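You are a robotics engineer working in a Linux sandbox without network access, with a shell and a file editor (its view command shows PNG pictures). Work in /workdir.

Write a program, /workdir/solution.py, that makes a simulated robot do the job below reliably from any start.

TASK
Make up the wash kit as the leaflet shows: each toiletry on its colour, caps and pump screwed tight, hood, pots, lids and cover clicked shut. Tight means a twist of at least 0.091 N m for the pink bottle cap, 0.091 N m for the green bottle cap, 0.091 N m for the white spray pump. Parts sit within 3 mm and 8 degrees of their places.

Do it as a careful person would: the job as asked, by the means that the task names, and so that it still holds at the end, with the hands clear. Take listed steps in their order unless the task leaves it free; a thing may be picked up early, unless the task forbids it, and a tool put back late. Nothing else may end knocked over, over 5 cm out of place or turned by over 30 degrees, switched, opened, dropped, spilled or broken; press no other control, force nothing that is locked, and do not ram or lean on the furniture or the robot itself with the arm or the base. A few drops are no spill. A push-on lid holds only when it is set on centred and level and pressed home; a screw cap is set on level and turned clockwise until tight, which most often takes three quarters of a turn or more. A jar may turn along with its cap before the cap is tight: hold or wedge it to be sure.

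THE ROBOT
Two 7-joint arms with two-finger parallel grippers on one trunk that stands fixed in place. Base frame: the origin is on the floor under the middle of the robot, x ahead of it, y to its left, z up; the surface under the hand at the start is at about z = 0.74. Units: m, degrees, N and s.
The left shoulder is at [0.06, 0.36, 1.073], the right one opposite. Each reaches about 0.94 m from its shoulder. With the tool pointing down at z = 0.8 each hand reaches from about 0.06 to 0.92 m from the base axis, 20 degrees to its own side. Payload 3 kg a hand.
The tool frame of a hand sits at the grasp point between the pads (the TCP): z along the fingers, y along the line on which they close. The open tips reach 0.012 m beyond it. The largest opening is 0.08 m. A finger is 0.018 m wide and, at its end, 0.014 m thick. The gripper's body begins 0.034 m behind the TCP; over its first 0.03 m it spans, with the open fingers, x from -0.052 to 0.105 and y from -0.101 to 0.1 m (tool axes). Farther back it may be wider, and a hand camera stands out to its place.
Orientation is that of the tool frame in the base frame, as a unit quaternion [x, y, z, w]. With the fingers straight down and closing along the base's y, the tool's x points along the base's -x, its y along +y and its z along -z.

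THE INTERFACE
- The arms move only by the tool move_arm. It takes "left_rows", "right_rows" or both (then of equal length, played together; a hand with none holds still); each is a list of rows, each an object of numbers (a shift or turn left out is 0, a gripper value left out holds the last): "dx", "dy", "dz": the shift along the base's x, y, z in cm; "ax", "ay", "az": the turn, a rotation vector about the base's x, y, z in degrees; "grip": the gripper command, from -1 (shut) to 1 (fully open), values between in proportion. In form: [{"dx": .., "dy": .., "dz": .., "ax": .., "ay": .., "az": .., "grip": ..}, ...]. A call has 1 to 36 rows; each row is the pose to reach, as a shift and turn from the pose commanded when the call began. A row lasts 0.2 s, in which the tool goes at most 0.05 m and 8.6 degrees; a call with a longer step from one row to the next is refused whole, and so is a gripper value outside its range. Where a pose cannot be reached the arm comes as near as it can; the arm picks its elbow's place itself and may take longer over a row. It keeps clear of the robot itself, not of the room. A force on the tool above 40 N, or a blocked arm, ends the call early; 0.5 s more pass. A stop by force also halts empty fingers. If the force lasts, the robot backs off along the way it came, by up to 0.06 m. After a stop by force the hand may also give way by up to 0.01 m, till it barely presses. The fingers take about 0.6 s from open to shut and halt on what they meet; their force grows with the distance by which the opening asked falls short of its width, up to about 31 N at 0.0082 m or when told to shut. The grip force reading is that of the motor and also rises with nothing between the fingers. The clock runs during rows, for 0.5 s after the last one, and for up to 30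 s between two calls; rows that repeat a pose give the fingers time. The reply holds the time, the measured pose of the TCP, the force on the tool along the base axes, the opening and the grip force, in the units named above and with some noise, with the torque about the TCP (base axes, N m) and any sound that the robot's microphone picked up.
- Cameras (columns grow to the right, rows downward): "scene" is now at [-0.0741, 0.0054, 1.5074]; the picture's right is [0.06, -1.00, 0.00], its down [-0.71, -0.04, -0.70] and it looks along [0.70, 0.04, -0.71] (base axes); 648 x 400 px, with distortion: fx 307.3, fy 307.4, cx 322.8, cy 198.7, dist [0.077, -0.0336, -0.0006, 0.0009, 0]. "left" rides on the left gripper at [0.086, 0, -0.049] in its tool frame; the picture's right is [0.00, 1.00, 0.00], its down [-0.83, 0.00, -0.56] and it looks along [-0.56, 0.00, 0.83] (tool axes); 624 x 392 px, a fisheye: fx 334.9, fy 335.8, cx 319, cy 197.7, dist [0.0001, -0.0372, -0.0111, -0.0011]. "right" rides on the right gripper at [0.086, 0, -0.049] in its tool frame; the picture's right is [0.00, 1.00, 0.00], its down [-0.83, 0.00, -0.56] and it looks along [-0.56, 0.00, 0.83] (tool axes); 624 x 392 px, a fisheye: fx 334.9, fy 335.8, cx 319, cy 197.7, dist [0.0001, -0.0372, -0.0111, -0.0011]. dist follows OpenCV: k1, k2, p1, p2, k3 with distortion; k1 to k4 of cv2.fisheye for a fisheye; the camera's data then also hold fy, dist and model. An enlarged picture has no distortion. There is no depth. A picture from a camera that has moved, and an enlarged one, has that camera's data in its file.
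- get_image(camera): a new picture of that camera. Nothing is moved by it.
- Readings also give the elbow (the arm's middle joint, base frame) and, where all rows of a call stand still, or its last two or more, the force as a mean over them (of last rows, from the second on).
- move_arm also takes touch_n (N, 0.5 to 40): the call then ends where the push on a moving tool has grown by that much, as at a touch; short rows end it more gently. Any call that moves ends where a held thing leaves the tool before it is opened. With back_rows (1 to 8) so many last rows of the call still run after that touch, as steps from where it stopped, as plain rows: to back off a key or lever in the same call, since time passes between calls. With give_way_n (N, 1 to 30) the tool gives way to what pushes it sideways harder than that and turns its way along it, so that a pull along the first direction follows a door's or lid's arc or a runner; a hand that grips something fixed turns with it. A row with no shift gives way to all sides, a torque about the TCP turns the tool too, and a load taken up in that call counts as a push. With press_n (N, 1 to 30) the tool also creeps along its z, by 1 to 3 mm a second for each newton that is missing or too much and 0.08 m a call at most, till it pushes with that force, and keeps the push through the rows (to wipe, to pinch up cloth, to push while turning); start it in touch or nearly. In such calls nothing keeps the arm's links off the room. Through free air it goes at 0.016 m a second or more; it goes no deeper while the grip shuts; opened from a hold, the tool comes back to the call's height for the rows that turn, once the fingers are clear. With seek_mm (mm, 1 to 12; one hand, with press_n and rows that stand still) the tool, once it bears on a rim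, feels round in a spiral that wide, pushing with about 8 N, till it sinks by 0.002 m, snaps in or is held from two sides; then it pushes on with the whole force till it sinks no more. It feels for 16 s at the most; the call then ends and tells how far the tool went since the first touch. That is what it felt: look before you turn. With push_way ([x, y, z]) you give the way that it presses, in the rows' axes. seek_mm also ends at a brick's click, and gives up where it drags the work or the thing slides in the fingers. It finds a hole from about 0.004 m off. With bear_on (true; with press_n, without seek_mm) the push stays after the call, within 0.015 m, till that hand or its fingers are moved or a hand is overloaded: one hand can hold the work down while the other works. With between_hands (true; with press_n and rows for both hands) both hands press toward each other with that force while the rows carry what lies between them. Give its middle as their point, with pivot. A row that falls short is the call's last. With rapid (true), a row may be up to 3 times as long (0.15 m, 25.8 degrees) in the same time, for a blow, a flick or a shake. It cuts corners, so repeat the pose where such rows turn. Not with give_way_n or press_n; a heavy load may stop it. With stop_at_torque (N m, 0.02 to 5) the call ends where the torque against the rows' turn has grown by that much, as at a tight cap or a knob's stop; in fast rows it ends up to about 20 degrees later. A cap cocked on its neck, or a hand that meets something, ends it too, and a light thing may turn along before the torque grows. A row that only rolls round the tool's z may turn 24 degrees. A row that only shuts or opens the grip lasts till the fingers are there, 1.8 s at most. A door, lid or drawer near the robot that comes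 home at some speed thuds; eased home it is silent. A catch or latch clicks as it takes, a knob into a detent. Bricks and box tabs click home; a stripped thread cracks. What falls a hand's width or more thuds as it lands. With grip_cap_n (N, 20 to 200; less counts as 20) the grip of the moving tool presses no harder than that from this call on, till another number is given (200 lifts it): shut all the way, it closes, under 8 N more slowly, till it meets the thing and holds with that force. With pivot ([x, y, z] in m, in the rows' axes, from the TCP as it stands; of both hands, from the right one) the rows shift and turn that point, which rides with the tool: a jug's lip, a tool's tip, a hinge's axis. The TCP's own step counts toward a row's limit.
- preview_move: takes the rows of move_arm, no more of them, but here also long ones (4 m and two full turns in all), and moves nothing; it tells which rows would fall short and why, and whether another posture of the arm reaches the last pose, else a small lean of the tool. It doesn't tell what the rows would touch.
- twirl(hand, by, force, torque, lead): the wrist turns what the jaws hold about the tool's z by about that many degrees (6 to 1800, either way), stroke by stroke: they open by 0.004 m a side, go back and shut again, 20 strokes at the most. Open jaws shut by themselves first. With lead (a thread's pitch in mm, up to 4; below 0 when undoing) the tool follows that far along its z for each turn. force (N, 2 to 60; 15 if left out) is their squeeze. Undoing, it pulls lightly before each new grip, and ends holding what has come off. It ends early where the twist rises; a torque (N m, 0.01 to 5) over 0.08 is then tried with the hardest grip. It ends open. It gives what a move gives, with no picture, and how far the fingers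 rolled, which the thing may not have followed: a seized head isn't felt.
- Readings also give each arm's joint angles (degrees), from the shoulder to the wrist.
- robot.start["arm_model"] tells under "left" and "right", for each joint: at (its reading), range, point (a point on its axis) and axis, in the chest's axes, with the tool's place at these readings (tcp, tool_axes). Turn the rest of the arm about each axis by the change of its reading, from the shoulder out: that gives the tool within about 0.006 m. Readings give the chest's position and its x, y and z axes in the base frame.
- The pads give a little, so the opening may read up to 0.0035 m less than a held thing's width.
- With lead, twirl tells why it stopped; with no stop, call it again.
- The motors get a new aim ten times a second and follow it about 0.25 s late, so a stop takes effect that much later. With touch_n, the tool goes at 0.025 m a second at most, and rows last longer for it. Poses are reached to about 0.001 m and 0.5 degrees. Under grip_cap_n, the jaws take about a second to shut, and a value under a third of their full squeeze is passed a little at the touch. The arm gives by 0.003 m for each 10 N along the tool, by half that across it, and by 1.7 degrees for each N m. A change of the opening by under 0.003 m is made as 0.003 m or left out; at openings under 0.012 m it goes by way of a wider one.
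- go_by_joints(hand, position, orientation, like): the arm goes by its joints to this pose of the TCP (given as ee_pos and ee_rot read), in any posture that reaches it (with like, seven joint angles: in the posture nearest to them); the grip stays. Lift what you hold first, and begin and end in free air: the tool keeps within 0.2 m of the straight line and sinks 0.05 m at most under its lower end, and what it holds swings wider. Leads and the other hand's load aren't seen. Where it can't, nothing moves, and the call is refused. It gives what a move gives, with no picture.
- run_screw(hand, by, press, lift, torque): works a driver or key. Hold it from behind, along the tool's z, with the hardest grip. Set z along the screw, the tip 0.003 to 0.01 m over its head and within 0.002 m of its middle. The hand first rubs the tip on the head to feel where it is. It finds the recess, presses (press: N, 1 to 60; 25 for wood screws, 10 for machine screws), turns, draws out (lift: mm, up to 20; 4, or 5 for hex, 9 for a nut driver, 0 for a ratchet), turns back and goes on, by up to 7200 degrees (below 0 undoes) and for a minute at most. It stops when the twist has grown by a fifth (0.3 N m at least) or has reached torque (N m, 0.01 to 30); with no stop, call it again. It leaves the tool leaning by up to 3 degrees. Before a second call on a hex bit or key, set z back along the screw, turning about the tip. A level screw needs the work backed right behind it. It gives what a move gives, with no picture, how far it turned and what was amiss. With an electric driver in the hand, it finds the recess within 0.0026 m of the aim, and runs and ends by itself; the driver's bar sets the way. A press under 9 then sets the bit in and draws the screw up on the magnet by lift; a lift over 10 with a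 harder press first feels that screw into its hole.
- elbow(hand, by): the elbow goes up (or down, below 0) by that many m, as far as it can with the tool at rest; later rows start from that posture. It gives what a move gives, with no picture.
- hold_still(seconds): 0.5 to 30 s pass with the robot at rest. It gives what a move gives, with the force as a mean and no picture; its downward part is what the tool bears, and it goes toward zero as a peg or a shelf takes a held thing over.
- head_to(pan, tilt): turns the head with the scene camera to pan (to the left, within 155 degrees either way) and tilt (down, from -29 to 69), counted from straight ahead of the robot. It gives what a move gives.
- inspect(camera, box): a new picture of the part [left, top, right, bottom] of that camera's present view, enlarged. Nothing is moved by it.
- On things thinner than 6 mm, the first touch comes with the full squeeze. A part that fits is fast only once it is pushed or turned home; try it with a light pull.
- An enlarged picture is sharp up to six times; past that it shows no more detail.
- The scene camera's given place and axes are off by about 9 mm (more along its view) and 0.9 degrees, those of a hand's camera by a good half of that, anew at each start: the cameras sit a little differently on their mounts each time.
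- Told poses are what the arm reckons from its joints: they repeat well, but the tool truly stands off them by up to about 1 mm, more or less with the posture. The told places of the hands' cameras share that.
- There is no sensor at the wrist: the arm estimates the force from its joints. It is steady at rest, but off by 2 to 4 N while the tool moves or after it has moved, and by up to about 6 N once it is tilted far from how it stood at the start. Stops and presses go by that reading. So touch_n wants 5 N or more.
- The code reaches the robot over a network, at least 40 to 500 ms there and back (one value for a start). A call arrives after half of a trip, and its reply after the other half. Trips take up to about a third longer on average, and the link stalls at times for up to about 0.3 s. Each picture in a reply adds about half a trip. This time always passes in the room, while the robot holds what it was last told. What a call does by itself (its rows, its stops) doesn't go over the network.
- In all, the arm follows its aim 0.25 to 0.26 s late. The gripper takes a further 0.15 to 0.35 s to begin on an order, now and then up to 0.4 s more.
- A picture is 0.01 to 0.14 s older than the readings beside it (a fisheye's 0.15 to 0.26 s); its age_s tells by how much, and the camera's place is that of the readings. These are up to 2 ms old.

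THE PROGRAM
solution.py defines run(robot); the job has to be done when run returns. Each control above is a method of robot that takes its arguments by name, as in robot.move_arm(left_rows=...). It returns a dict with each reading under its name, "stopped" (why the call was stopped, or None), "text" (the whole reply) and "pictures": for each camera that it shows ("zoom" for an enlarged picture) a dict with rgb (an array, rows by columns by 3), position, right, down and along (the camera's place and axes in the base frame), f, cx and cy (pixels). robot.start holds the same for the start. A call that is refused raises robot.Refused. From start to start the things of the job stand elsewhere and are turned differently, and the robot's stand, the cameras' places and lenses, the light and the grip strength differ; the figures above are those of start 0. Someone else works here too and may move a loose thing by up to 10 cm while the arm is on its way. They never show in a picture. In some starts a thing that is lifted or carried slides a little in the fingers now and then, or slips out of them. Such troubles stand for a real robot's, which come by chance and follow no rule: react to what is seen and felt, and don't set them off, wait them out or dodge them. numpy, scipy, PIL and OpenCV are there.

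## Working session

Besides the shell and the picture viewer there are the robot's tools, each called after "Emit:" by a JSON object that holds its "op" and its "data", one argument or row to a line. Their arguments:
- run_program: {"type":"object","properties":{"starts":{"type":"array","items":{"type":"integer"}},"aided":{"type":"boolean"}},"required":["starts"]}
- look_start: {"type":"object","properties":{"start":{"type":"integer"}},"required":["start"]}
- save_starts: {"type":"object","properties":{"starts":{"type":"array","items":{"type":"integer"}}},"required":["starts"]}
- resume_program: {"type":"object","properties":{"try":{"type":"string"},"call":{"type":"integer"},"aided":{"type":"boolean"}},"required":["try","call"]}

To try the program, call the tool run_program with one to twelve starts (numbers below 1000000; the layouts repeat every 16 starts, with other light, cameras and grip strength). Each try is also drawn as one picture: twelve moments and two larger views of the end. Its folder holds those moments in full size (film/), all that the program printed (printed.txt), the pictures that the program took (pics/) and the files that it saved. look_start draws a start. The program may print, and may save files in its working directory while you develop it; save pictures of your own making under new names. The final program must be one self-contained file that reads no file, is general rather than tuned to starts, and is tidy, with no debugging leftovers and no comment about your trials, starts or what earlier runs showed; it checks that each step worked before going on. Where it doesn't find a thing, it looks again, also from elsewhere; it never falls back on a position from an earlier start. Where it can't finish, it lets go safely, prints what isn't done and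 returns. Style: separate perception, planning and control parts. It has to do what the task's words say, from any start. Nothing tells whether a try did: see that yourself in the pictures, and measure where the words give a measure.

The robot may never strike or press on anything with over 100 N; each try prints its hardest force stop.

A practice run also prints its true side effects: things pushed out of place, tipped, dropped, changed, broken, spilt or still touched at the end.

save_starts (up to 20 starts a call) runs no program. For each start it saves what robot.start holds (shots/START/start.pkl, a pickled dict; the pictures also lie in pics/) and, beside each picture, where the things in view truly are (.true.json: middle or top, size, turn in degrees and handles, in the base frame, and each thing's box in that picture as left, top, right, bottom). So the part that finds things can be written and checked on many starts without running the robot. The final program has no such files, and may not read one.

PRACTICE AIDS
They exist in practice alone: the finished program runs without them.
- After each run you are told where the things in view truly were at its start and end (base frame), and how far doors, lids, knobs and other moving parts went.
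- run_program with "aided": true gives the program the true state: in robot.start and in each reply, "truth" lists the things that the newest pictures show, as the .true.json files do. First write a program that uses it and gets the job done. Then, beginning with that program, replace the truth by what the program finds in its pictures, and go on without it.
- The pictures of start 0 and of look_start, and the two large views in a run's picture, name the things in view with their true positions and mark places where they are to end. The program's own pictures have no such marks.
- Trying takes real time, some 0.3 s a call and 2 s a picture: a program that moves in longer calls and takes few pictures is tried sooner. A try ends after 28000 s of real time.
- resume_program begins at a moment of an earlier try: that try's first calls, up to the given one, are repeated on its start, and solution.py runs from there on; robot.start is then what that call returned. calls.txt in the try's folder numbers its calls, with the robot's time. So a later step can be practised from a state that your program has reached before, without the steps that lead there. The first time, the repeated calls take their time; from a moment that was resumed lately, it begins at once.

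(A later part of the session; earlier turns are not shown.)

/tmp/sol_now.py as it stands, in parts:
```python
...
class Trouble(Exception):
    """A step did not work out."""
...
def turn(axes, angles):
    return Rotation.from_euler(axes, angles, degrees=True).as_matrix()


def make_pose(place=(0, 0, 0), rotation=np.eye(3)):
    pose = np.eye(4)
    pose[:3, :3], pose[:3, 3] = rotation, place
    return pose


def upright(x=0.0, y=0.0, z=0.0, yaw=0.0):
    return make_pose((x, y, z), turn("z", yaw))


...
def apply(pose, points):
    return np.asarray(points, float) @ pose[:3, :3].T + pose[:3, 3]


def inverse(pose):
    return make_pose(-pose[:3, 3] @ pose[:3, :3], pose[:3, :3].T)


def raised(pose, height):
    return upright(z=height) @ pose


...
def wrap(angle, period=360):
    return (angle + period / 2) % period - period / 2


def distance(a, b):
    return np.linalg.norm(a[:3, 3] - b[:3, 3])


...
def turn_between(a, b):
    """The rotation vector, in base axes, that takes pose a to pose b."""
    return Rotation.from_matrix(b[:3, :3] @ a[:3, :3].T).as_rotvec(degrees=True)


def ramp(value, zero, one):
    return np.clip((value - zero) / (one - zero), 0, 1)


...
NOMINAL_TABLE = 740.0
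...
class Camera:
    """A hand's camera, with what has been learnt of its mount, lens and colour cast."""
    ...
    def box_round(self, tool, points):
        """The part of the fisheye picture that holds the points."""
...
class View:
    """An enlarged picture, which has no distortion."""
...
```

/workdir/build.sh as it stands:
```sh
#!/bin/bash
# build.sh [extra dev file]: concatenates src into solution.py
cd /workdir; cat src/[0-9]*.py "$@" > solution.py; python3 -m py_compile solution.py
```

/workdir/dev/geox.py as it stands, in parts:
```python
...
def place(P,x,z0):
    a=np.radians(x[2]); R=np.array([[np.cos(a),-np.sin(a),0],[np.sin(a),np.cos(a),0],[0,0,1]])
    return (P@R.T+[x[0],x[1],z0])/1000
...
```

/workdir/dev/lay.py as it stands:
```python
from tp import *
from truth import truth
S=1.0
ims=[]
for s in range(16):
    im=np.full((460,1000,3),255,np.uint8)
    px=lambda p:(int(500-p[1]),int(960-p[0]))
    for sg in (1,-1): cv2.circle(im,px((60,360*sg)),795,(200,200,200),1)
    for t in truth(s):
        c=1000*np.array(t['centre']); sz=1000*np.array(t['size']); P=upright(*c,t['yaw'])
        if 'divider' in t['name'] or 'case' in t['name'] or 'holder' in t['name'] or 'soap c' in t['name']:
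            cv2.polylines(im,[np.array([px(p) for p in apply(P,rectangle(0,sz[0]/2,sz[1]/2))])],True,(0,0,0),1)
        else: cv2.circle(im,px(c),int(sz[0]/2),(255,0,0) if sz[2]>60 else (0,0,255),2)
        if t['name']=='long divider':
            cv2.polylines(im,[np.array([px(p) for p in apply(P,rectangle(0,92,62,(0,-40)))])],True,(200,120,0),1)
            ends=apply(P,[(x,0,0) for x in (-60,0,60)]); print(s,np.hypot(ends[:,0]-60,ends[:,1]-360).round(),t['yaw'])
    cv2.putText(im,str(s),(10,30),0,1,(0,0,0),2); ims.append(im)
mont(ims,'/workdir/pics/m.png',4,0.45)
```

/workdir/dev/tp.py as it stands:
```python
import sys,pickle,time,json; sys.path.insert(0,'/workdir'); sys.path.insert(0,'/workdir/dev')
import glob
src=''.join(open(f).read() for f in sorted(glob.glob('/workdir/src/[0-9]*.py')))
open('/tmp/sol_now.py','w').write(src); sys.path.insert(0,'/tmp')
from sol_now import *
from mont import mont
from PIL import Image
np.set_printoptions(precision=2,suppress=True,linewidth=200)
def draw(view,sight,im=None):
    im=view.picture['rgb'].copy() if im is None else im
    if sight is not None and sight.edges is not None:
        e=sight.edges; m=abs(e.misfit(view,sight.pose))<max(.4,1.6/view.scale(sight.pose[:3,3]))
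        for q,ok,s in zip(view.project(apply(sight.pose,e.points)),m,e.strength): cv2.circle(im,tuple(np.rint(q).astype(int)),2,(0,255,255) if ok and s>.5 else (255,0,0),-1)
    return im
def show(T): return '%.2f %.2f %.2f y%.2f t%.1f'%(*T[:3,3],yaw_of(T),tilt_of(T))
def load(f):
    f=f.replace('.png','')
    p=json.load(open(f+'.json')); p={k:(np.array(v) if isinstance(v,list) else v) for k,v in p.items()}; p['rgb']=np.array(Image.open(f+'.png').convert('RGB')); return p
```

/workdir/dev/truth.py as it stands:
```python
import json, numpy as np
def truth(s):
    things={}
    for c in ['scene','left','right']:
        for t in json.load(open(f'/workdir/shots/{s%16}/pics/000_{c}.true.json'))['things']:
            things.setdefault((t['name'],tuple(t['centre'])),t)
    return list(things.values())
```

View /workdir/pics/m.png

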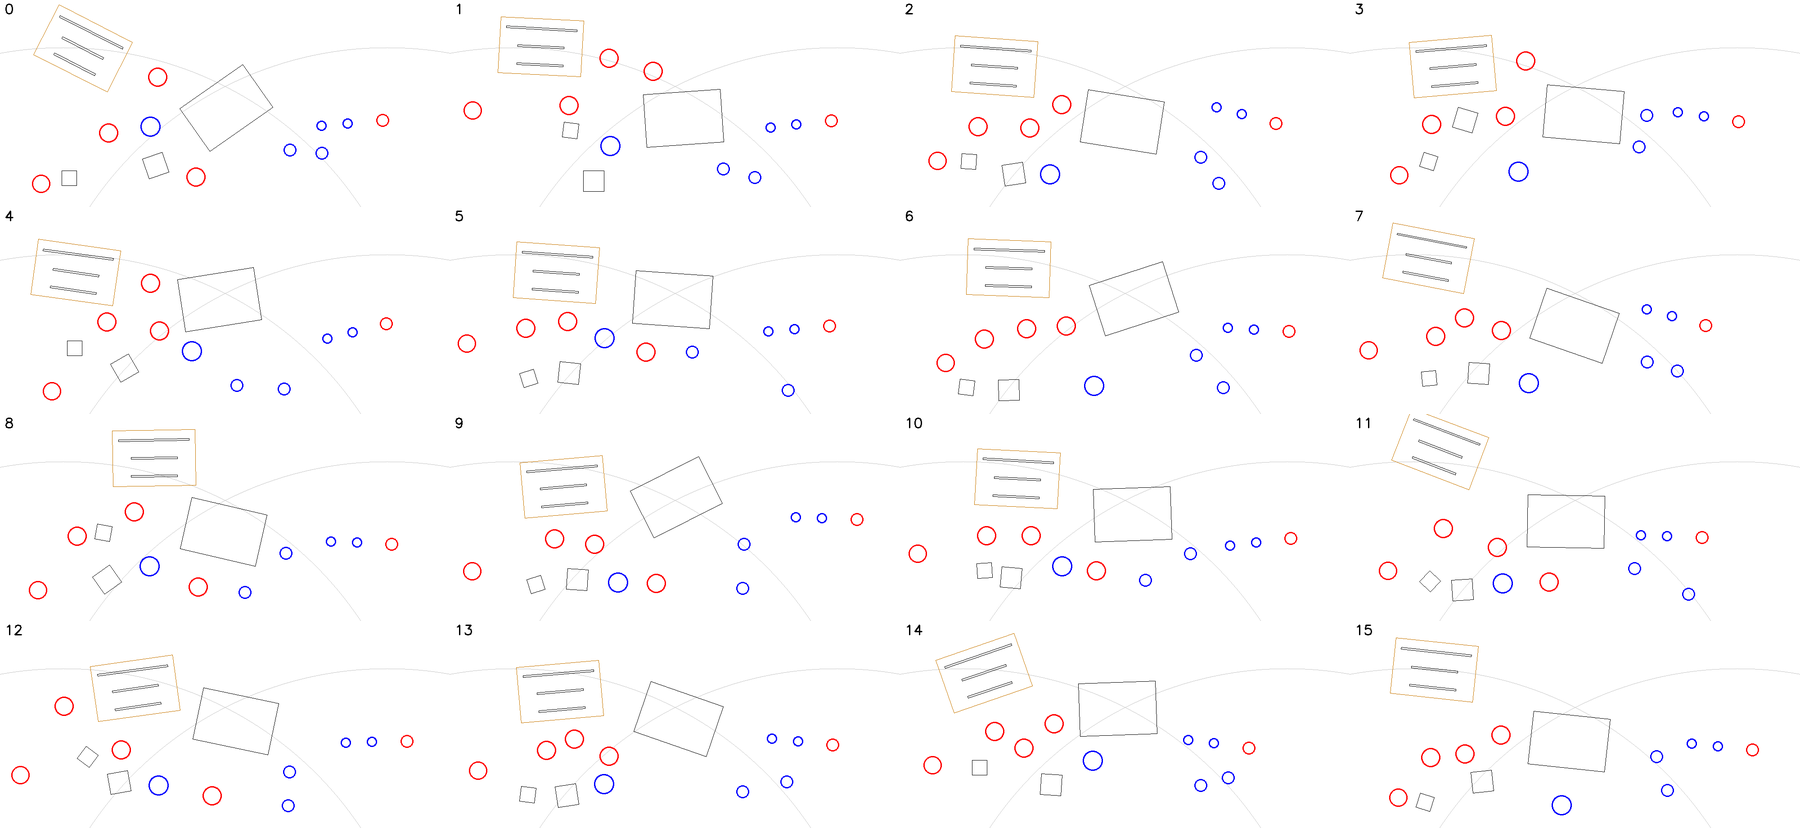

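```bash
cd /workdir
cat > src/3_planning.py <<'E'
# ======================================================================================
# Planning
# ======================================================================================

DOWN = np.diag([-1.0, 1.0, -1.0])
TIP, FINGER_HALF = 12.0, 9.0
CAMERA_PLACE, CAMERA_SLANT = np.array([86.0, 0.0, -49.0]), 34.06
UPPER_ARM, FOREARM, WRIST_OFFSET, HAND_LENGTH = 326.6, 392.8, 88.0, 207.0
BODY = np.array([  # boxes in the tool's frame, for y > 0: x from, to; y from, to; z from, to
    (-19, 19, -102, 102, -48, -34), (-24, 24, -102, 102, -66, -48), (-32, 32, -102, 102, -126, -66),
    (-53, -24, -21, 21, -77, -39), (72, 110, -15, 15, -86, -46), (24, 91, -7, 7, -104, -68),
    (-48, 48, -48, 48, -280, -100)], float)
FINGER = np.array([(-9, 9, 0, 14, -7, 12), (-10.5, 10.5, 0, 20, -16, -7), (-10.5, 10.5, 0, 26.5, -35, -16)], float)


def attitude(heading, pitch=0.0, roll=0.0):
    """The tool's axes. At heading 0 the camera is on the robot's side; pitch turns the fingers away from it."""
    return turn("ZYX", (heading, -pitch, roll)) @ DOWN


def angles_of(tool):
    return Rotation.from_matrix(tool[:3, :3] @ DOWN).as_euler("ZYX", degrees=True) * (1, -1, 1)


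def hand_boxes(opening):
    return np.vstack([BODY, FINGER + np.array([0, 0, 1, 1, 0, 0]) * opening / 2])


def box_gaps(points, boxes):
    """The distance of each point to the nearest box; below 0 inside one."""
    gaps = np.maximum(boxes[:, 0::2] - points[:, None], points[:, None] - boxes[:, 1::2])
    return (np.linalg.norm(np.maximum(gaps, 0), axis=2) + np.minimum(gaps.max(axis=2), 0)).min(axis=1)


class Reach:
    """What an arm can do, with its elbow up."""

    def __init__(self, sign):
        self.sign, self.shoulder = sign, np.array([60.0, 360.0 * sign, 1073.0])

    def bearing(self, place):
        return np.degrees(np.arctan2(*(place - self.shoulder)[1::-1]))

    def posture(self, tool):
        """How far the wrist is from the shoulder, its roll from mid-range, and its bend."""
        axis = tool[:3, 2]
        hinge = tool[:3, 3] - HAND_LENGTH * axis - self.shoulder
        across = np.r_[hinge[:2], 0] / np.linalg.norm(hinge[:2])
        for _ in range(5):
            wrist = hinge - WRIST_OFFSET * across
            span, level = np.linalg.norm(wrist), np.linalg.norm(wrist[:2])
            corner = np.arccos(min(1.0, (span ** 2 + FOREARM ** 2 - UPPER_ARM ** 2) / (2 * span * FOREARM)))
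            slope = np.arctan2(wrist[2], level) - corner - np.radians(12)
            forearm = np.r_[np.cos(slope) * wrist[:2] / level, np.sin(slope)]
            aside = forearm - (forearm @ axis) * axis
            across = across + 2 * aside / np.linalg.norm(aside)
            across = across - (across @ axis) * axis
            across /= np.linalg.norm(across)
        roll = np.degrees(np.arctan2(across @ tool[:3, 1], -across @ tool[:3, 0]))
        return span, wrap(roll - 45 * self.sign), np.degrees(np.arcsin(np.linalg.norm(aside)))

    def cost(self, tool):
        span, roll, bend = self.posture(tool)
        if span > 714 or abs(roll) > 150 or bend < 9:
            return np.inf
        return 3 * ramp(span, 680, 714) ** 2 + 3 * ramp(abs(roll), 100, 150) ** 2 + 3 * ramp(bend, 25, 9) ** 2

    def unwound(self, tool):
        """The tool's angles, with the heading counted the way that the wrist turns to get there."""
        angles = angles_of(tool)
        near = self.bearing(tool[:3, 3]) - self.posture(tool)[1] - 45 * self.sign
        angles[0] = near + wrap(angles[0] - near)
        return angles

    def between(self, start, end, fractions):
        first, last = self.unwound(start), self.unwound(end)
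        return [make_pose(start[:3, 3] + f * (end - start)[:3, 3], attitude(*first + f * (last - first))) for f in fractions]

    def sweep(self, start, end):
        """The length of a move, and the angle that it turns."""
        return distance(start, end), abs(self.unwound(end) - self.unwound(start)).sum()


class Obstacles:
    """Points on things, and the table."""

    def __init__(self, points, table):
        self.points, self.table = points, table

    def near(self, place, radius):
        return Obstacles(self.points[np.linalg.norm(self.points[:, :2] - place[:2], axis=1) < radius], self.table)

    def gap(self, frame, boxes, enough=30.0):
        """How far boxes in a frame (mirrored in its y) are from the nearest thing."""
        lowest = frame[2, 3] + np.minimum(boxes[:, 0::2] * frame[2, :3], boxes[:, 1::2] * frame[2, :3]).sum(axis=1).min()
        lowest -= max(frame[2, 1], 0) * 2 * boxes[-1, 3] if boxes[-1, 2] >= 0 else 0
        local = apply(inverse(frame), self.points[self.points[:, 2] > lowest - enough])
        local[:, 1] = abs(local[:, 1])
        local = local[((local > boxes[:, 0::2].min(axis=0) - enough) & (local < boxes[:, 1::2].max(axis=0) + enough)).all(axis=1)]
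        return min(box_gaps(local, boxes).min(initial=enough), lowest - self.table + 3)

    def hand_gap(self, tool, opening, lifts=(0,), enough=8.0):
        """The least room round the hand as it comes straight down to a pose."""
        boxes, least = hand_boxes(opening), enough
        for lift in lifts:
            least = min(least, self.gap(raised(tool, lift), boxes, enough))
            if least < 0:
                break
        return least

    def shade(self, eye, points):
        """The share of the points that cannot be seen from a place."""
        rays = points - eye
        lengths = np.linalg.norm(rays, axis=1)
        along = (self.points - eye) @ (rays / lengths[:, None]).T
        aside = ((self.points - eye) ** 2).sum(axis=1)[:, None] - along ** 2
        return ((aside < 9) & (along > 0) & (along < lengths - 5)).any(axis=0).mean()


def cheapest(options, cost, most=1):
    """The best of (least cost, option) pairs by a further cost, which is worked out only where it can matter."""
    best = []
    for least, option in sorted(options, key=lambda pair: pair[0]):
        if least == np.inf or len(best) >= most and least >= best[most - 1][0]:
            break
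        best = sorted(best + [(least + cost(option), option)], key=lambda pair: pair[0])
    return [pair for pair in best[:most] if pair[0] < np.inf]


def room_cost(gap, wanted=6.0, least=0.5):
    return 12 * ramp(gap, wanted, 0) ** 2 if gap >= least else np.inf


def viewpoint(target, heading, slant, span):
    """The tool's pose at which its camera looks at a point, slant degrees off the vertical."""
    axes = attitude(heading, slant - CAMERA_SLANT)
    along = np.array([-np.sin(np.radians(CAMERA_SLANT)), 0, np.cos(np.radians(CAMERA_SLANT))])
    return make_pose(target - axes @ (span * along + CAMERA_PLACE), axes)


def plan_look(reach, obstacles, points, heading, slant=CAMERA_SLANT, span=160.0):
    """A free pose, near the one asked for, from which the points can be seen."""
    target = points.mean(axis=0)
    obstacles = obstacles.near(target, span + 250)
    options = []
    for swing, lean, farther in itertools.product(range(-180, 180, 20), (0, -12, 10), (0, 35, 80)):
        tool = viewpoint(target, heading + swing, slant + lean, span + farther)
        options.append((abs(swing) / 40 + abs(lean) / 12 + farther / 50 + reach.cost(tool), tool))

    def cost(tool):
        return (room_cost(obstacles.hand_gap(tool, 80, enough=18), 18, 10)
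                + 8 * obstacles.shade(apply(tool, CAMERA_PLACE), points[::max(1, len(points) // 16)]))

    best = cheapest(options, cost)
    if not best:
        raise Trouble("there is no place to look from")
    return best[0][1]


def plan_way(reach, obstacles, start, end, opening, load=None, margin=12.0):
    """Up, across and down, as low as is clear. load: the box of what is held, and its pose in the tool's frame."""
    length, angle = reach.sweep(start, end)
    fractions = np.linspace(0, 1, int(max(length / 20, angle / 10)) + 2)

    def clear(tool):
        if load and obstacles.gap(tool @ load[1], load[0], margin) < margin:
            return False
        return obstacles.hand_gap(tool, opening, enough=margin) >= margin

    low = min(start[2, 3], end[2, 3])
    for height in np.arange(low, low + 330, 10):
        corners = [raised(pose, max(height - pose[2, 3], 0)) for pose in (start, end)]
        if all(clear(tool) for tool in reach.between(*corners, fractions)):
            return corners + [end]
    raise Trouble("there is no free way")


@dataclass
class Hold:
    """How a thing is taken: the point on its axis (or beside it) that the fingertips come down to,
    its width there, the turns about its axis and the pitches at which the fingers can close on it."""
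    depths: tuple
    width: float
    turns: tuple = tuple(range(0, 360, 15))
    pitches: tuple = (0,)
    asides: tuple = (0,)
    play: float = 14.0


def fingertips_at(point, heading, pitch):
    """The tool's pose at which the lowest edge of the fingers is at a point."""
    axes = attitude(heading, pitch)
    corner = axes @ (FINGER_HALF * np.sign(pitch), 0, TIP)
    contact = axes @ (0.7 * FINGER_HALF * np.clip(pitch / 25, -1, 1), 0, TIP)
    return make_pose(point - np.r_[contact[:2], corner[2]], axes)


def like_poses(pose, period):
    """The poses in which a thing looks the same."""
    return [pose @ upright(yaw=yaw) for yaw in range(0, 360, period or 15)]


APPROACH = (0, 12, 25, 40, 60, 85)


def best_stance(reach, obstacles, poses, grasp, opening):
    """Of equal poses of a thing, the one at which a grasp is easiest, with its cost."""
    options = [(reach.cost(pose @ grasp) + abs(wrap(angles_of(pose @ grasp)[0] - reach.bearing(pose[:3, 3]))) / 200, pose)
               for pose in poses]
    best = cheapest(options, lambda pose: room_cost(obstacles.hand_gap(pose @ grasp, opening, APPROACH)))
    return best[0] if best else (np.inf, None)
E
cat > src/4_control.py <<'E'
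# ======================================================================================
# Control
# ======================================================================================

class Dropped(Trouble):
    """What the hand held has left it."""


class Arm:
    """One arm with its gripper and camera."""

    def __init__(self, robot, side):
        self.robot, self.side = robot, side
        self.reach = Reach(1 if side == "left" else -1)
        self.read(robot.start)
        self.camera = Camera(robot.start["pictures"][side], self.pose)
        self.table, self.load = NOMINAL_TABLE, None

    def read(self, reply):
        def value(name):
            return np.array(reply[f"{self.side}_{name}"], float)

        self.pose = make_pose(1000 * value("ee_pos"), Rotation.from_quat(value("ee_rot")).as_matrix())
        self.width, self.force, self.torque = 1000 * float(value("gripper_width")), value("wrist_force"), value("wrist_torque")
        self.reply, self.stopped = reply, reply["stopped"]
        return reply

    @staticmethod
    def row(start, pose):
        return dict(zip(("dx", "dy", "dz", "ax", "ay", "az"), map(float, (*(pose - start)[:3, 3] / 10, *turn_between(start, pose)))))

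    def play(self, rows, **options):
        reply = self.read(self.robot.move_arm(**{f"{self.side}_rows": rows}, **options))
        if any("out of reach" in key for key in reply):
            raise Trouble(f"the {self.side} hand fell short")
        return reply

    def can_reach(self, corners):
        poses = [pose for start, end in zip([self.pose] + corners, corners)
                 for pose in self.reach.between(start, end, np.linspace(0, 1, 2 + int(self.reach.sweep(start, end)[1] / 60))[1:])]
        reply = self.robot.preview_move(**{f"{self.side}_rows": [self.row(self.pose, pose) for pose in poses]})
        return not any("fall short" in key for key in reply)

    def move(self, *corners, speed=200.0, opening=None):
        """Goes through poses in straight, eased lines, in free air."""
        poses = []
        for start, end in zip((self.pose,) + corners, corners):
            length, angle = self.reach.sweep(start, end)
            count = int(np.ceil(max(length / speed * 5, angle / 6.9) + 0.8)) if length + angle > 0.05 else 0
            pace = np.minimum(np.minimum(np.arange(1, count + 1), np.arange(count, 0, -1)), 2.0)
            poses += self.reach.between(start, end, np.cumsum(pace) / max(pace.sum(), 1))
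        start = self.pose
        while poses:
            batch, poses = poses[:36], poses[36:]
            rows = [self.row(start, pose) for pose in batch]
            if opening is not None:
                rows[0]["grip"] = float(opening / 40 - 1)
            self.play(rows)
            if self.stopped:
                raise Trouble(f"the {self.side} hand was stopped: {self.stopped}")
            start = batch[-1]

    def settle(self, pose):
        """Takes out what is left of the error in a pose."""
        for _ in range(3):
            if distance(self.pose, pose) < 0.2 and np.linalg.norm(turn_between(self.pose, pose)) < 0.25:
                break
            self.play([self.row(self.pose, pose)] * 2)

    def feel(self, depth, speed=12.0, force=6.0):
        """Goes straight down until it touches. Tells whether it did."""
        count = int(np.clip(np.ceil(depth / speed * 5), 1, 36))
        self.play([{"dz": -depth / 10 * (k + 1) / count} for k in range(count)], touch_n=force)
        return bool(self.stopped)

    def open(self, width):
        self.load = None
        self.play([{"grip": float(min(width, 80) / 40 - 1)}])

    def shut(self):
        self.play([{"grip": -1.0}])

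    def press(self, force, seconds=1.6):
        """Pushes straight down. Tells whether something clicked."""
        return "click" in self.play([{}] * int(5 * seconds), press_n=force, push_way=[0, 0, -1])["text"]

    def look(self, points):
        """An enlarged picture that holds the points."""
        reply = self.robot.inspect(camera=self.side, box=self.camera.box_round(self.pose, points))
        return View(reply["pictures"]["zoom"], self.camera)
E
cat > dev/x1.py <<'E'

import pickle
def say(arm,tag=''):
    r=arm.reply
    ex=[l for l in r['text'].split('\n') if not l.startswith(('left_','right_','chest','head','time_s','left joints allow','right joints allow'))]
    print(tag,'t',r['time_s'],arm.pose[:3,3].round(1),angles_of(arm.pose).round(1),'w',round(arm.width,1),'f',arm.force,'tq',arm.torque,ex if ex else '')
def run(robot):
    for side in ('left','right'):
        a=Arm(robot,side); s=a.reach.sign
        for (x,y,h,p) in [(520,250,0,0),(530,20,0,0),(530,20,-90,0),(530,20,-170,-30),(700,560,0,0)]:
            T=fingertips_at(np.array([x,y*s,748.]),h*s,p)
            a.move(raised(a.pose,max(0,900-a.pose[2,3])),raised(T,140),opening=0); a.move(T); say(a,'pre'); print('   ',np.round(a.reach.posture(a.pose),1),a.reply[side+'_joint angles'])
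            a.settle(T); say(a,'settled')
            a.feel(16,6); say(a,'touch'); print('  tip z',a.pose[2,3]-T[2,3]+748)
            a.play([{}]*3); say(a,'still')
            a.press(20); say(a,'press'); print('  tip z',a.pose[2,3]-T[2,3]+748)
        a.move(raised(a.pose,150),make_pose((450,400*s,1000),DOWN))
E
./build.sh dev/x1.py
```

```text
(no output)
```

Emit:
{"op": "run_program", "data": {
  "starts": [9]
}}

```text
start 9: the program ran to its end; ended at 166 s after 82 calls; force stops 1, the hardest at 45 N; side effects: none; picture: runs/011_start9/film.png
truly, at the start (base frame, m): grey wash case middle [0.775, -0.003, 0.752], turned -63.0 degrees; long divider middle [0.838, 0.251, 0.757], turned -85.0 degrees; short divider middle [0.798, 0.248, 0.757], turned -85.0 degrees; short divider middle [0.758, 0.245, 0.757], turned -85.0 degrees; pink travel bottle middle [0.584, 0.042, 0.777], turned -77.0 degrees; white bottle nozzle middle [0.731, -0.268, 0.756], turned -92.0 degrees; green travel bottle middle [0.671, 0.179, 0.777], turned -94.0 degrees; white bottle nozzle middle [0.729, -0.326, 0.756], turned -92.0 degrees; blue spray bottle middle [0.683, 0.268, 0.777], turned -72.0 degrees; orange cream pot middle [0.586, 0.127, 0.753], turned -118.0 degrees; yellow soap holder middle [0.592, 0.217, 0.748], turned -93.0 degrees; small soap cake middle [0.581, 0.309, 0.75], turned -71.0 degrees; small black tube middle [0.611, 0.451, 0.784], turned -84.0 degrees; pink bottle cap middle [0.671, -0.153, 0.752], turned -119.0 degrees; green bottle cap middle [0.573, -0.15, 0.752], turned -69.0 degrees; white spray pump middle [0.726, -0.404, 0.795], turned -92.0 degrees
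truly, at the end (base frame, m): grey wash case middle [0.775, -0.003, 0.752], turned -63.0 degrees; long divider middle [0.838, 0.251, 0.757], turned -85.0 degrees; short divider middle [0.798, 0.248, 0.757], turned -85.0 degrees; short divider middle [0.758, 0.245, 0.757], turned -85.0 degrees; pink travel bottle middle [0.585, 0.059, 0.777], turned -78.0 degrees; white bottle nozzle middle [0.731, -0.268, 0.756], turned -92.0 degrees; green travel bottle middle [0.671, 0.179, 0.777], turned -94.0 degrees; white bottle nozzle middle [0.729, -0.326, 0.756], turned -92.0 degrees; blue spray bottle middle [0.683, 0.268, 0.777], turned -72.0 degrees; orange cream pot middle [0.586, 0.127, 0.753], turned -118.0 degrees; yellow soap holder middle [0.592, 0.217, 0.748], turned -93.0 degrees; small soap cake middle [0.581, 0.309, 0.75], turned -71.0 degrees; small black tube middle [0.611, 0.451, 0.784], turned -84.0 degrees; pink bottle cap middle [0.671, -0.153, 0.752], turned -119.0 degrees; green bottle cap middle [0.573, -0.15, 0.752], turned -69.0 degrees; white spray pump middle [0.726, -0.404, 0.795], turned -92.0 degrees
[-0.51  0.04  0.05] ['stops so far: 1, the hardest at 45 N', "stopped in row 10 (right hand): the force on the tool changed by as much as was asked; the commanded pose now lies on the row's line, as far along as the tool got"]
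  tip z 740.7
still t 123.7 [529.7 -19.8 752.7] [90.  -0.2  0.1] w 0.0 f [-1.3  2.5 -0.2] tq [-0.51  0.04  0.05] ['stops so far: 1, the hardest at 45 N']
press t 126.0 [529.7 -19.9 752.6] [90.2 -0.2  0. ] w 0.0 f [-7.7 -2.9 18.5] tq [-0.43  0.11  0.04] ['stops so far: 1, the hardest at 45 N']
  tip z 740.6
pre t 132.9 [530.3 -19.4 762.7] [170.2 -30.4   0.2] w 0.0 f [-0.9  1.9 -0.9] tq [-0.2  -0.07  0.  ] ['stops so far: 1, the hardest at 45 N']
    [497.5 -10.5  21.2] [20.1, 37.0, 16.1, 119.5, -90.7, 29.0, -54.8]
settled t 136.3 [529.3 -19.6 762.7] [170.3 -29.9   0.3] w 0.0 f [0.2 0.6 1.3] tq [-0.04  0.15 -0.13] ['stops so far: 1, the hardest at 45 N']
touch t 139.3 [529.1 -19.1 755.5] [170.3 -29.8   0.3] w 0.0 f [0.5 1.9 1.2] tq [ 0.07  0.3  -0.11] ['stops so far: 1, the hardest at 45 N', "stopped in row 11 (right hand): the force on the tool changed by as much as was asked; the commanded pose now lies on the row's line, as far along as the tool got"]
  tip z 740.6076951545867
still t 140.7 [529.3 -19.2 755.4] [170.3 -29.9   0.3] w 0.0 f [0.4 1.8 1.2] tq [ 0.07  0.28 -0.11] ['stops so far: 1, the hardest at 45 N']
press t 143.0 [529.2 -19.2 755.4] [ 1.702e+02 -3.010e+01  1.000e-01] w 0.0 f [-3.5 -3.1 20.3] tq [ 0.01  0.38 -0.1 ] ['stops so far: 1, the hardest at 45 N']
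  tip z 740.5076951545867
pre t 152.4 [ 699.4 -559.5  760.7] [ 0.1 -0.2 -0.3] w 0.0 f [1.2 0.7 0.5] tq [ 0.05  0.28 -0.01] ['stops so far: 1, the hardest at 45 N']
    [591.6  28.1  36.7] [-16.0, 47.1, -1.4, 96.4, 1.2, 36.6, -18.0]
settled t 155.8 [ 700.3 -560.1  760.6] [0.1 0.3 0.2] w 0.0 f [ 0.4  1.5 -0.3] tq [-0.16  0.29 -0.09] ['stops so far: 1, the hardest at 45 N']
touch t 158.7 [ 699.9 -560.3  752.4] [0.1 0.3 0.2] w 0.0 f [-0.5  0.5 -0.1] tq [0.03 0.07 0.07] ['stops so far: 1, the hardest at 45 N', "stopped in row 11 (right hand): the force on the tool changed by as much as was asked; the commanded pose now lies on the row's line, as far along as the tool got"]
  tip z 740.4
still t 160.0 [ 700.  -560.4  752.4] [0.1 0.3 0.2] w 0.0 f [-0.7  0.5  0.1] tq [0.04 0.07 0.07] ['stops so far: 1, the hardest at 45 N']
press t 162.3 [ 700.1 -560.3  752.3] [0.1 0.1 0.1] w 0.0 f [-10.    3.4  19.6] tq [0.01 0.37 0.05] ['stops so far: 1, the hardest at 45 N']
  tip z 740.3
```

```bash
cd /workdir; cut -c1-330 runs/011_start9/printed.txt | sed "s/'stops so far: 1, the hardest at 45 N'//; s/the commanded pose now lies.*//" | head -64
```

```text
pre t 3.2 [519.9 250.  760.2] [ 0. -0.  0.] w 0.0 f [-2.  -0.3  1.8] tq [ 0.01 -0.28  0.14] 
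    [399.1 -58.5  13.9] [8.9, 26.2, 3.4, 140.0, -6.2, 13.9, 18.0]
settled t 6.6 [520.  250.2 759.9] [ 0. -0.  0.] w 0.0 f [-1.6  0.   1.7] tq [-0.06 -0.31  0.12] 
touch t 9.4 [521.  249.5 752.2] [ 0. -0.  0.] w 0.0 f [0.3 0.2 2.5] tq [-0.11  0.02  0.09] ["stopped in row 11 (left hand): the force on the tool changed by as much as was asked; 
  tip z 740.1999999999999
still t 10.8 [520.9 249.5 752.2] [ 0. -0.  0.] w 0.0 f [0.1 0.1 2.4] tq [-0.12  0.01  0.08] 
press t 13.1 [521.  249.5 752.2] [ 0. -0.  0.] w 0.0 f [-6.   1.9 20.3] tq [-0.08  0.18  0.1 ] 
  tip z 740.1999999999999
pre t 17.9 [532.8  18.5 768.1] [ 0.2  1.7 -0.1] w 0.0 f [-3.2  1.1 17.7] tq [ 0.11 -1.    0.04] 
    [500.2 -83.1  24.3] [26.9, 35.7, 8.1, 118.8, -13.4, 24.9, 45.7]
settled t 21.3 [529.5  18.6 761.7] [-0.3 -0.6 -0.2] w 0.0 f [ 0.6 -1.4  0.7] tq [0.14 0.   0.14] []
touch t 23.5 [529.3  18.5 757. ] [-0.2 -0.5 -0.1] w 0.0 f [-0.6 -1.3  2.4] tq [ 0.12 -0.16  0.02] [, "stopped in row 7 (left hand): the force on the tool changed by as much as was asked; 
  tip z 745.0
still t 24.8 [529.3  18.5 756.8] [-0.2 -0.5 -0.2] w 0.0 f [-0.8 -1.1  2.7] tq [ 0.11 -0.19  0.01] []
press t 27.1 [530.7  16.9 752.4] [-0.2  1.  -0.1] w 0.0 f [-2.4  1.1 20. ] tq [ 0.12 -0.7   0.11] []
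  tip z 740.4
pre t 33.3 [530.3  18.7 761. ] [-89.8  -0.3   0. ] w 0.0 f [-1.  -1.   5.6] tq [ 0.04 -0.38 -0.01] []
    [504.8   8.3  25.9] [15.5, 38.6, 18.9, 117.1, -25.8, 28.4, -36.4]
settled t 36.7 [529.6  20.1 758.2] [-89.8  -0.   -0.3] w 0.0 f [ 0.5 -0.7  1.5] tq [-0.06 -0.18  0.1 ] []
touch t 39.1 [530.1  20.3 752.5] [-89.7  -0.   -0.3] w 0.0 f [-1.  -0.5  3.9] tq [-0.07 -0.32  0.01] [, "stopped in row 8 (left hand): the force on the tool changed by as much as was asked; 
  tip z 740.5
still t 40.5 [530.1  20.3 752.5] [-89.7  -0.   -0.3] w 0.0 f [-1.1 -0.5  4.1] tq [-0.08 -0.32  0.01] []
press t 42.8 [530.4  20.3 752.4] [-89.7  -0.   -0.2] w 0.0 f [-6.9  3.6 19.8] tq [ 0.03 -0.34  0.04] []
  tip z 740.4
pre t 49.6 [529.9  19.8 762.9] [-169.7  -29.8   -0.2] w 0.0 f [-0.5 -2.   2.4] tq [-0.2  -0.02  0.12] []
    [496.9  11.6  21.1] [20.4, 36.9, 15.7, 119.6, -89.2, 28.7, -55.6]
settled t 53.0 [529.8  19.8 763. ] [-170.3  -29.7   -0.5] w 0.0 f [-0.6 -1.4  1.7] tq [-0.45  0.16 -0.08] []
touch t 55.8 [529.6  19.5 755.2] [-170.2  -29.7   -0.4] w 0.0 f [-1.4 -0.2  2.7] tq [-0.17 -0.09  0.03] [, "stopped in row 10 (left hand): the force on the tool changed by as much as was asked; 
  tip z 740.3076951545867
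still t 57.1 [529.7  19.5 755.1] [-170.3  -29.7   -0.5] w 0.0 f [-1.6 -0.4  3. ] tq [-0.16 -0.08  0.05] []
press t 59.4 [529.7  19.3 755.1] [-170.2  -29.8   -0.2] w 0.0 f [-4.8  4.1 18.9] tq [-0.2  -0.07  0.01] []
  tip z 740.2076951545868
pre t 68.8 [700.6 560.5 760.5] [-0.1  0.2  0.3] w 0.0 f [-0.7 -1.8  2.2] tq [ 0.   -0.23  0.11] []
    [591.7 -27.9  36.2] [-15.8, 47.3, -1.7, 96.3, 1.7, 36.2, -18.4]
settled t 72.2 [700.7 560.  759.6] [0.3 0.2 0.3] w 0.0 f [-1.2 -1.   1.3] tq [ 0.08 -0.14  0.1 ] []
touch t 74.9 [700.1 560.2 752.3] [0.3 0.2 0.3] w 0.0 f [-0.6 -1.6  2.9] tq [ 0.18 -0.21  0.11] [, "stopped in row 10 (left hand): the force on the tool changed by as much as was asked; 
  tip z 740.3
still t 76.2 [700.2 560.2 752.3] [0.3 0.2 0.3] w 0.0 f [-0.6 -1.5  2.8] tq [ 0.18 -0.2   0.1 ] []
press t 78.5 [700.2 560.4 752.2] [0.3 0.1 0.1] w 0.4 f [-8.9 -3.8 20.5] tq [0.   0.01 0.1 ] []
  tip z 740.1999999999999
pre t 85.5 [ 520.2 -249.8  760.4] [ 0.1  0.1 -0.1] w 0.0 f [ 0.4  1.6 -0.3] tq [-0.18  0.17 -0.03] []
    [399.2  58.9  13.9] [7.8, 26.3, 4.2, 140.0, -8.1, 13.9, 19.4]
settled t 88.9 [ 520.1 -249.9  760.3] [0.1 0.3 0.3] w 0.0 f [0.6 0.9 0. ] tq [-0.04  0.05  0.06] []
touch t 91.7 [ 519.7 -250.2  752.4] [0.1 0.3 0.3] w 0.0 f [2.5 1.2 0.1] tq [ 0.14  0.32 -0.01] [, "stopped in row 10 (right hand): the force on the tool changed by as much as was asked; 
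  tip z 740.4
still t 93.0 [ 519.7 -250.2  752.5] [0.1 0.3 0.3] w 0.0 f [2.6 1.1 0.2] tq [ 0.15  0.31 -0.01] []
press t 95.3 [ 519.7 -250.2  752.3] [0.1 0.1 0.1] w 0.0 f [-3.9 -0.5 20.5] tq [0.04 0.57 0.  ] []
  tip z 740.3
pre t 100.3 [529.8 -19.3 761.2] [ 0.1 -0.   0. ] w 0.0 f [0.9 3.3 1.3] tq [-0.39  0.28 -0.12] []
    [503.4  80.8  25.6] [24.6, 36.9, 10.3, 118.1, -14.1, 26.2, 45.5]
settled t 103.8 [529.8 -20.4 760.1] [-0.5 -0.   0. ] w 0.0 f [ 2.5  1.8 -2. ] tq [-0.27  0.36  0.08] []
touch t 106.3 [529.6 -20.5 752.5] [-0.5 -0.   0. ] w 0.0 f [1.5 0.  0.4] tq [0.06 0.15 0.07] [, "stopped in row 9 (right hand): the force on the tool changed by as much as was asked; 
  tip z 740.5
still t 107.6 [529.7 -20.5 752.5] [-0.5 -0.   0. ] w 0.0 f [ 1.5 -0.1  0.4] tq [0.07 0.15 0.07] []
press t 110.0 [529.7 -20.5 752.5] [-0.5 -0.   0. ] w 0.0 f [-5.9 -5.8 21.1] tq [-0.01  0.31  0.07] []
  tip z 740.5
pre t 116.2 [529.9 -19.2 760.2] [90.2  0.1  0.1] w 0.0 f [0.3 1.6 0.2] tq [-0.09  0.23  0.09] []
    [503.8  -9.5  25.5] [14.2, 38.9, 20.1, 117.2, -26.6, 28.2, -36.2]
settled t 119.6 [530.  -19.5 759.7] [90.  -0.2  0.1] w 0.0 f [-0.3  2.5  0.7] tq [-0.27  0.05  0.03] []
touch t 122.4 [529.7 -19.8 752.7] [90.  -0.2  0.1] w 0.0 f [-1.2  2.8 -0.4] tq [-0.51  0.04  0.05] [, "stopped in row 10 (right hand): the force on the tool changed by as much as was asked; 
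  tip z 740.7
still t 123.7 [529.7 -19.8 752.7] [90.  -0.2  0.1] w 0.0 f [-1.3  2.5 -0.2] tq [-0.51  0.04  0.05] []
press t 126.0 [529.7 -19.9 752.6] [90.2 -0.2  0. ] w 0.0 f [-7.7 -2.9 18.5] tq [-0.43  0.11  0.04] []
  tip z 740.6
```

```bash
cd /workdir
cat > dev/x1.py <<'E'

def err(a,T): return np.r_[(a.pose-T)[:3,3],turn_between(T,a.pose)].round(2)
def run(robot):
    np.set_printoptions(suppress=True,linewidth=200)
    a=Arm(robot,'left')
    for mode in ('gain','dither','stairs'):
      print(mode)
      for (x,y,h,p) in [(680,20,-30,0),(690,-30,-120,0),(640,50,-170,-30)]:
        T=fingertips_at(np.array([x,y,880.]),h,p)
        a.move(raised(T,60)); a.move(raised(T,20)); print(' arrive',err(a,raised(T,20)))
        if mode=='gain':
            a.play([{}]*4); print('  still',err(a,raised(T,20)))
            for k in range(3):
                r=a.row(a.pose,raised(T,20)); a.play([{k:.6*v for k,v in r.items()}]*2); print('  corr',err(a,raised(T,20)))
            a.play([{'dz':-.2*(k+1)} for k in range(10)]); print('  down',err(a,T))
        if mode=='dither':
            for k in range(3):
                r=a.row(a.pose,raised(T,20)); rows=[]
                for amp in (1.5,-1.2,.9,-.6,.3,0,0):
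                    q=dict(r); q['dx']+=amp*.1; q['dy']+=amp*.1; q['dz']+=amp*.1; q['az']+=amp*.6; q['ax']+=amp*.4;q['ay']+=amp*.4; rows.append(q)
                a.play(rows); print('  corr',err(a,raised(T,20)))
            a.play([{'dz':-.2*(k+1)} for k in range(10)]); print('  down',err(a,T))
        if mode=='stairs':
            for z in (16,12,8,4,0):
                r=a.row(a.pose,raised(T,z)); a.play([{k:.5*v for k,v in r.items()},r]); print('  step',err(a,raised(T,z)))
E
./build.sh dev/x1.py
```

```text
(no output)
```

Emit:
{"op": "run_program", "data": {
  "starts": [9]
}}

```text
start 9: the program ran to its end; ended at 113 s after 60 calls; force stops 0; side effects: none; picture: runs/012_start9/film.png
truly, at the start (base frame, m): grey wash case middle [0.775, -0.003, 0.752], turned -63.0 degrees; long divider middle [0.838, 0.251, 0.757], turned -85.0 degrees; short divider middle [0.798, 0.248, 0.757], turned -85.0 degrees; short divider middle [0.758, 0.245, 0.757], turned -85.0 degrees; pink travel bottle middle [0.584, 0.042, 0.777], turned -77.0 degrees; white bottle nozzle middle [0.731, -0.268, 0.756], turned -92.0 degrees; green travel bottle middle [0.671, 0.179, 0.777], turned -94.0 degrees; white bottle nozzle middle [0.729, -0.326, 0.756], turned -92.0 degrees; blue spray bottle middle [0.683, 0.268, 0.777], turned -72.0 degrees; orange cream pot middle [0.586, 0.127, 0.753], turned -118.0 degrees; yellow soap holder middle [0.592, 0.217, 0.748], turned -93.0 degrees; small soap cake middle [0.581, 0.309, 0.75], turned -71.0 degrees; small black tube middle [0.611, 0.451, 0.784], turned -84.0 degrees; pink bottle cap middle [0.671, -0.153, 0.752], turned -119.0 degrees; green bottle cap middle [0.573, -0.15, 0.752], turned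 -69.0 degrees; white spray pump middle [0.726, -0.404, 0.795], turned -92.0 degrees
truly, at the end (base frame, m): grey wash case middle [0.775, -0.003, 0.752], turned -63.0 degrees; long divider middle [0.838, 0.251, 0.757], turned -85.0 degrees; short divider middle [0.798, 0.248, 0.757], turned -85.0 degrees; short divider middle [0.758, 0.245, 0.757], turned -85.0 degrees; pink travel bottle middle [0.584, 0.042, 0.777], turned -77.0 degrees; white bottle nozzle middle [0.731, -0.268, 0.756], turned -92.0 degrees; green travel bottle middle [0.671, 0.179, 0.777], turned -94.0 degrees; white bottle nozzle middle [0.729, -0.326, 0.756], turned -92.0 degrees; blue spray bottle middle [0.683, 0.268, 0.777], turned -72.0 degrees; orange cream pot middle [0.586, 0.127, 0.753], turned -118.0 degrees; yellow soap holder middle [0.592, 0.217, 0.748], turned -93.0 degrees; small soap cake middle [0.581, 0.309, 0.75], turned -71.0 degrees; small black tube middle [0.611, 0.451, 0.784], turned -84.0 degrees; pink bottle cap middle [0.671, -0.153, 0.752], turned -119.0 degrees; green bottle cap middle [0.573, -0.15, 0.752], turned -69.0 degrees; white spray pump middle [0.726, -0.404, 0.795], turned -92.0 degrees
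gain
 arrive [-0.3   0.6   0.1  -0.42 -0.24  0.09]
  still [-0.2   0.6   0.3  -0.42 -0.24  0.09]
  corr [0.6  0.1  0.7  0.   0.   0.09]
  corr [ 0.4   0.    0.5  -0.11  0.03  0.09]
  corr [-0.4   0.2  -0.3   0.    0.    0.09]
  down [-0.5   0.   -0.5   0.    0.    0.09]
 arrive [-0.2  -1.1   0.2   0.08  0.31  0.26]
  still [-0.1  -0.9   0.4   0.14  0.21  0.26]
  corr [ 0.3   0.3   0.3  -0.43  0.28 -0.16]
  corr [ 0.    0.    0.2   0.11 -0.2  -0.16]
  corr [ 0.    0.1   0.1   0.11 -0.2  -0.16]
  down [ 0.1   0.    0.5   0.11 -0.2  -0.16]
 arrive [ 0.34 -0.41  0.11 -0.04  0.11 -0.15]
  still [ 0.44 -0.31  0.11 -0.15  0.1  -0.18]
  corr [ 0.44 -0.31  0.11 -0.15  0.1  -0.18]
  corr [ 0.24  0.09  0.01 -0.15  0.1  -0.18]
  corr [-0.36  0.39 -0.19  0.2  -0.12  0.38]
  down [-0.26  0.69  0.21  0.23 -0.12  0.27]
dither
 arrive [-0.4  -0.5  -0.4   0.03  0.11  0.09]
  corr [ 0.1   0.   -0.3  -0.36 -0.02 -0.16]
  corr [-0.4   0.2   0.    0.11 -0.03 -0.13]
  corr [ 0.1   0.4   0.5   0.11 -0.03  0.34]
  down [ 0.1   0.    0.2   0.11 -0.03  0.34]
 arrive [-0.2   0.    0.    0.14  0.21 -0.25]
  corr [-0.1  -0.4   0.2  -0.34 -0.33  0.16]
  corr [ 0.    0.4  -0.4   0.2   0.11  0.1 ]
  corr [ 0.2   0.1   0.   -0.1  -0.06 -0.16]
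  down [-0.1   0.2  -0.1  -0.1  -0.06 -0.16]
 arrive [ 0.44 -0.81 -0.09  0.35 -0.11 -0.17]
  corr [-0.36  0.79 -0.49  0.02  0.45 -0.  ]
  corr [ 0.54 -0.11  0.51 -0.09 -0.29  0.19]
  corr [-0.86  0.19  0.01  0.1  -0.13 -0.12]
  down [-0.36 -0.31 -0.39  0.1  -0.13 -0.12]
stairs
 arrive [-0.6   0.   -0.7   0.03  0.11 -0.27]
  step [ 0.2   0.    0.5   0.03  0.11 -0.13]
  step [-0.1   0.   -0.7   0.03  0.11  0.34]
  step [ 0.3  -0.1   0.2   0.03  0.11 -0.27]
  step [ 0.2  -0.1   0.6  -0.48 -0.46  0.45]
  step [-0.2   0.1  -1.    0.17  0.19 -0.27]
 arrive [-0.1   0.8  -0.6  -0.17  0.3   0.1 ]
  step [-0.1  -0.5   0.   -0.21  0.14  0.1 ]
  step [ 0.2   0.    0.3   0.23 -0.4   0.1 ]
  step [ 0.5   0.5  -0.6  -0.27  0.24 -0.41]
  step [-0.7  -1.    0.    0.24  0.27  0.1 ]
  step [ 0.4   0.    1.1   0.27 -0.24  0.1 ]
 arrive [-0.16 -0.11  0.31  0.18 -0.12  0.02]
  step [ 0.14  0.49 -0.69  0.18 -0.12  0.02]
  step [ 0.14 -0.31  0.11 -0.31  0.31 -0.1 ]
  step [-0.06 -0.51  0.31  0.17 -0.01  0.02]
  step [-0.26  0.49 -0.29  0.17 -0.01  0.02]
  step [-0.16  0.29 -0.19 -0.31  0.06  0.02]
```

```bash
cd /workdir; cat > dev/x1.py <<'E'

def err(a,T): return np.r_[(a.pose-T)[:3,3],turn_between(T,a.pose)].round(2)
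def run(robot):
    np.set_printoptions(suppress=True,linewidth=200)
    a=Arm(robot,'left')
    T=fingertips_at(np.array([680,20,900.]),-30,0)
    a.move(raised(T,60)); a.move(T); print('arrive',err(a,T))
    for k in range(3):
        a.play([{}]*10); print('  still',err(a,T))
    a.read(robot.hold_still(seconds=3)); print('  hold',err(a,T))
    for k in range(12):
        T=upright(x=.2)@T; a.play([{'dx':.02}]); print('  x',err(a,T))
    for k in range(8):
        T=upright(y=-.2)@T; a.play([{'dy':-.02}]); print('  y',err(a,T))
    for k in range(8):
        T=raised(T,-4); a.play([{'dz':-.2},{'dz':-.4}]); print('  z',err(a,T))
    for k in range(3):
        T=raised(T,10); a.play([{'dz':.05*(k+1)} for k in range(20)]); print('  slow up',err(a,T))
    for k in range(3):
        T=raised(T,-10); a.play([{'dz':-.05*(k+1)} for k in range(20)]); print('  slow down',err(a,T))
        a.play([{}]*5); print('  still',err(a,T))
E
./build.sh dev/x1.py
```

```text
(no output)
```

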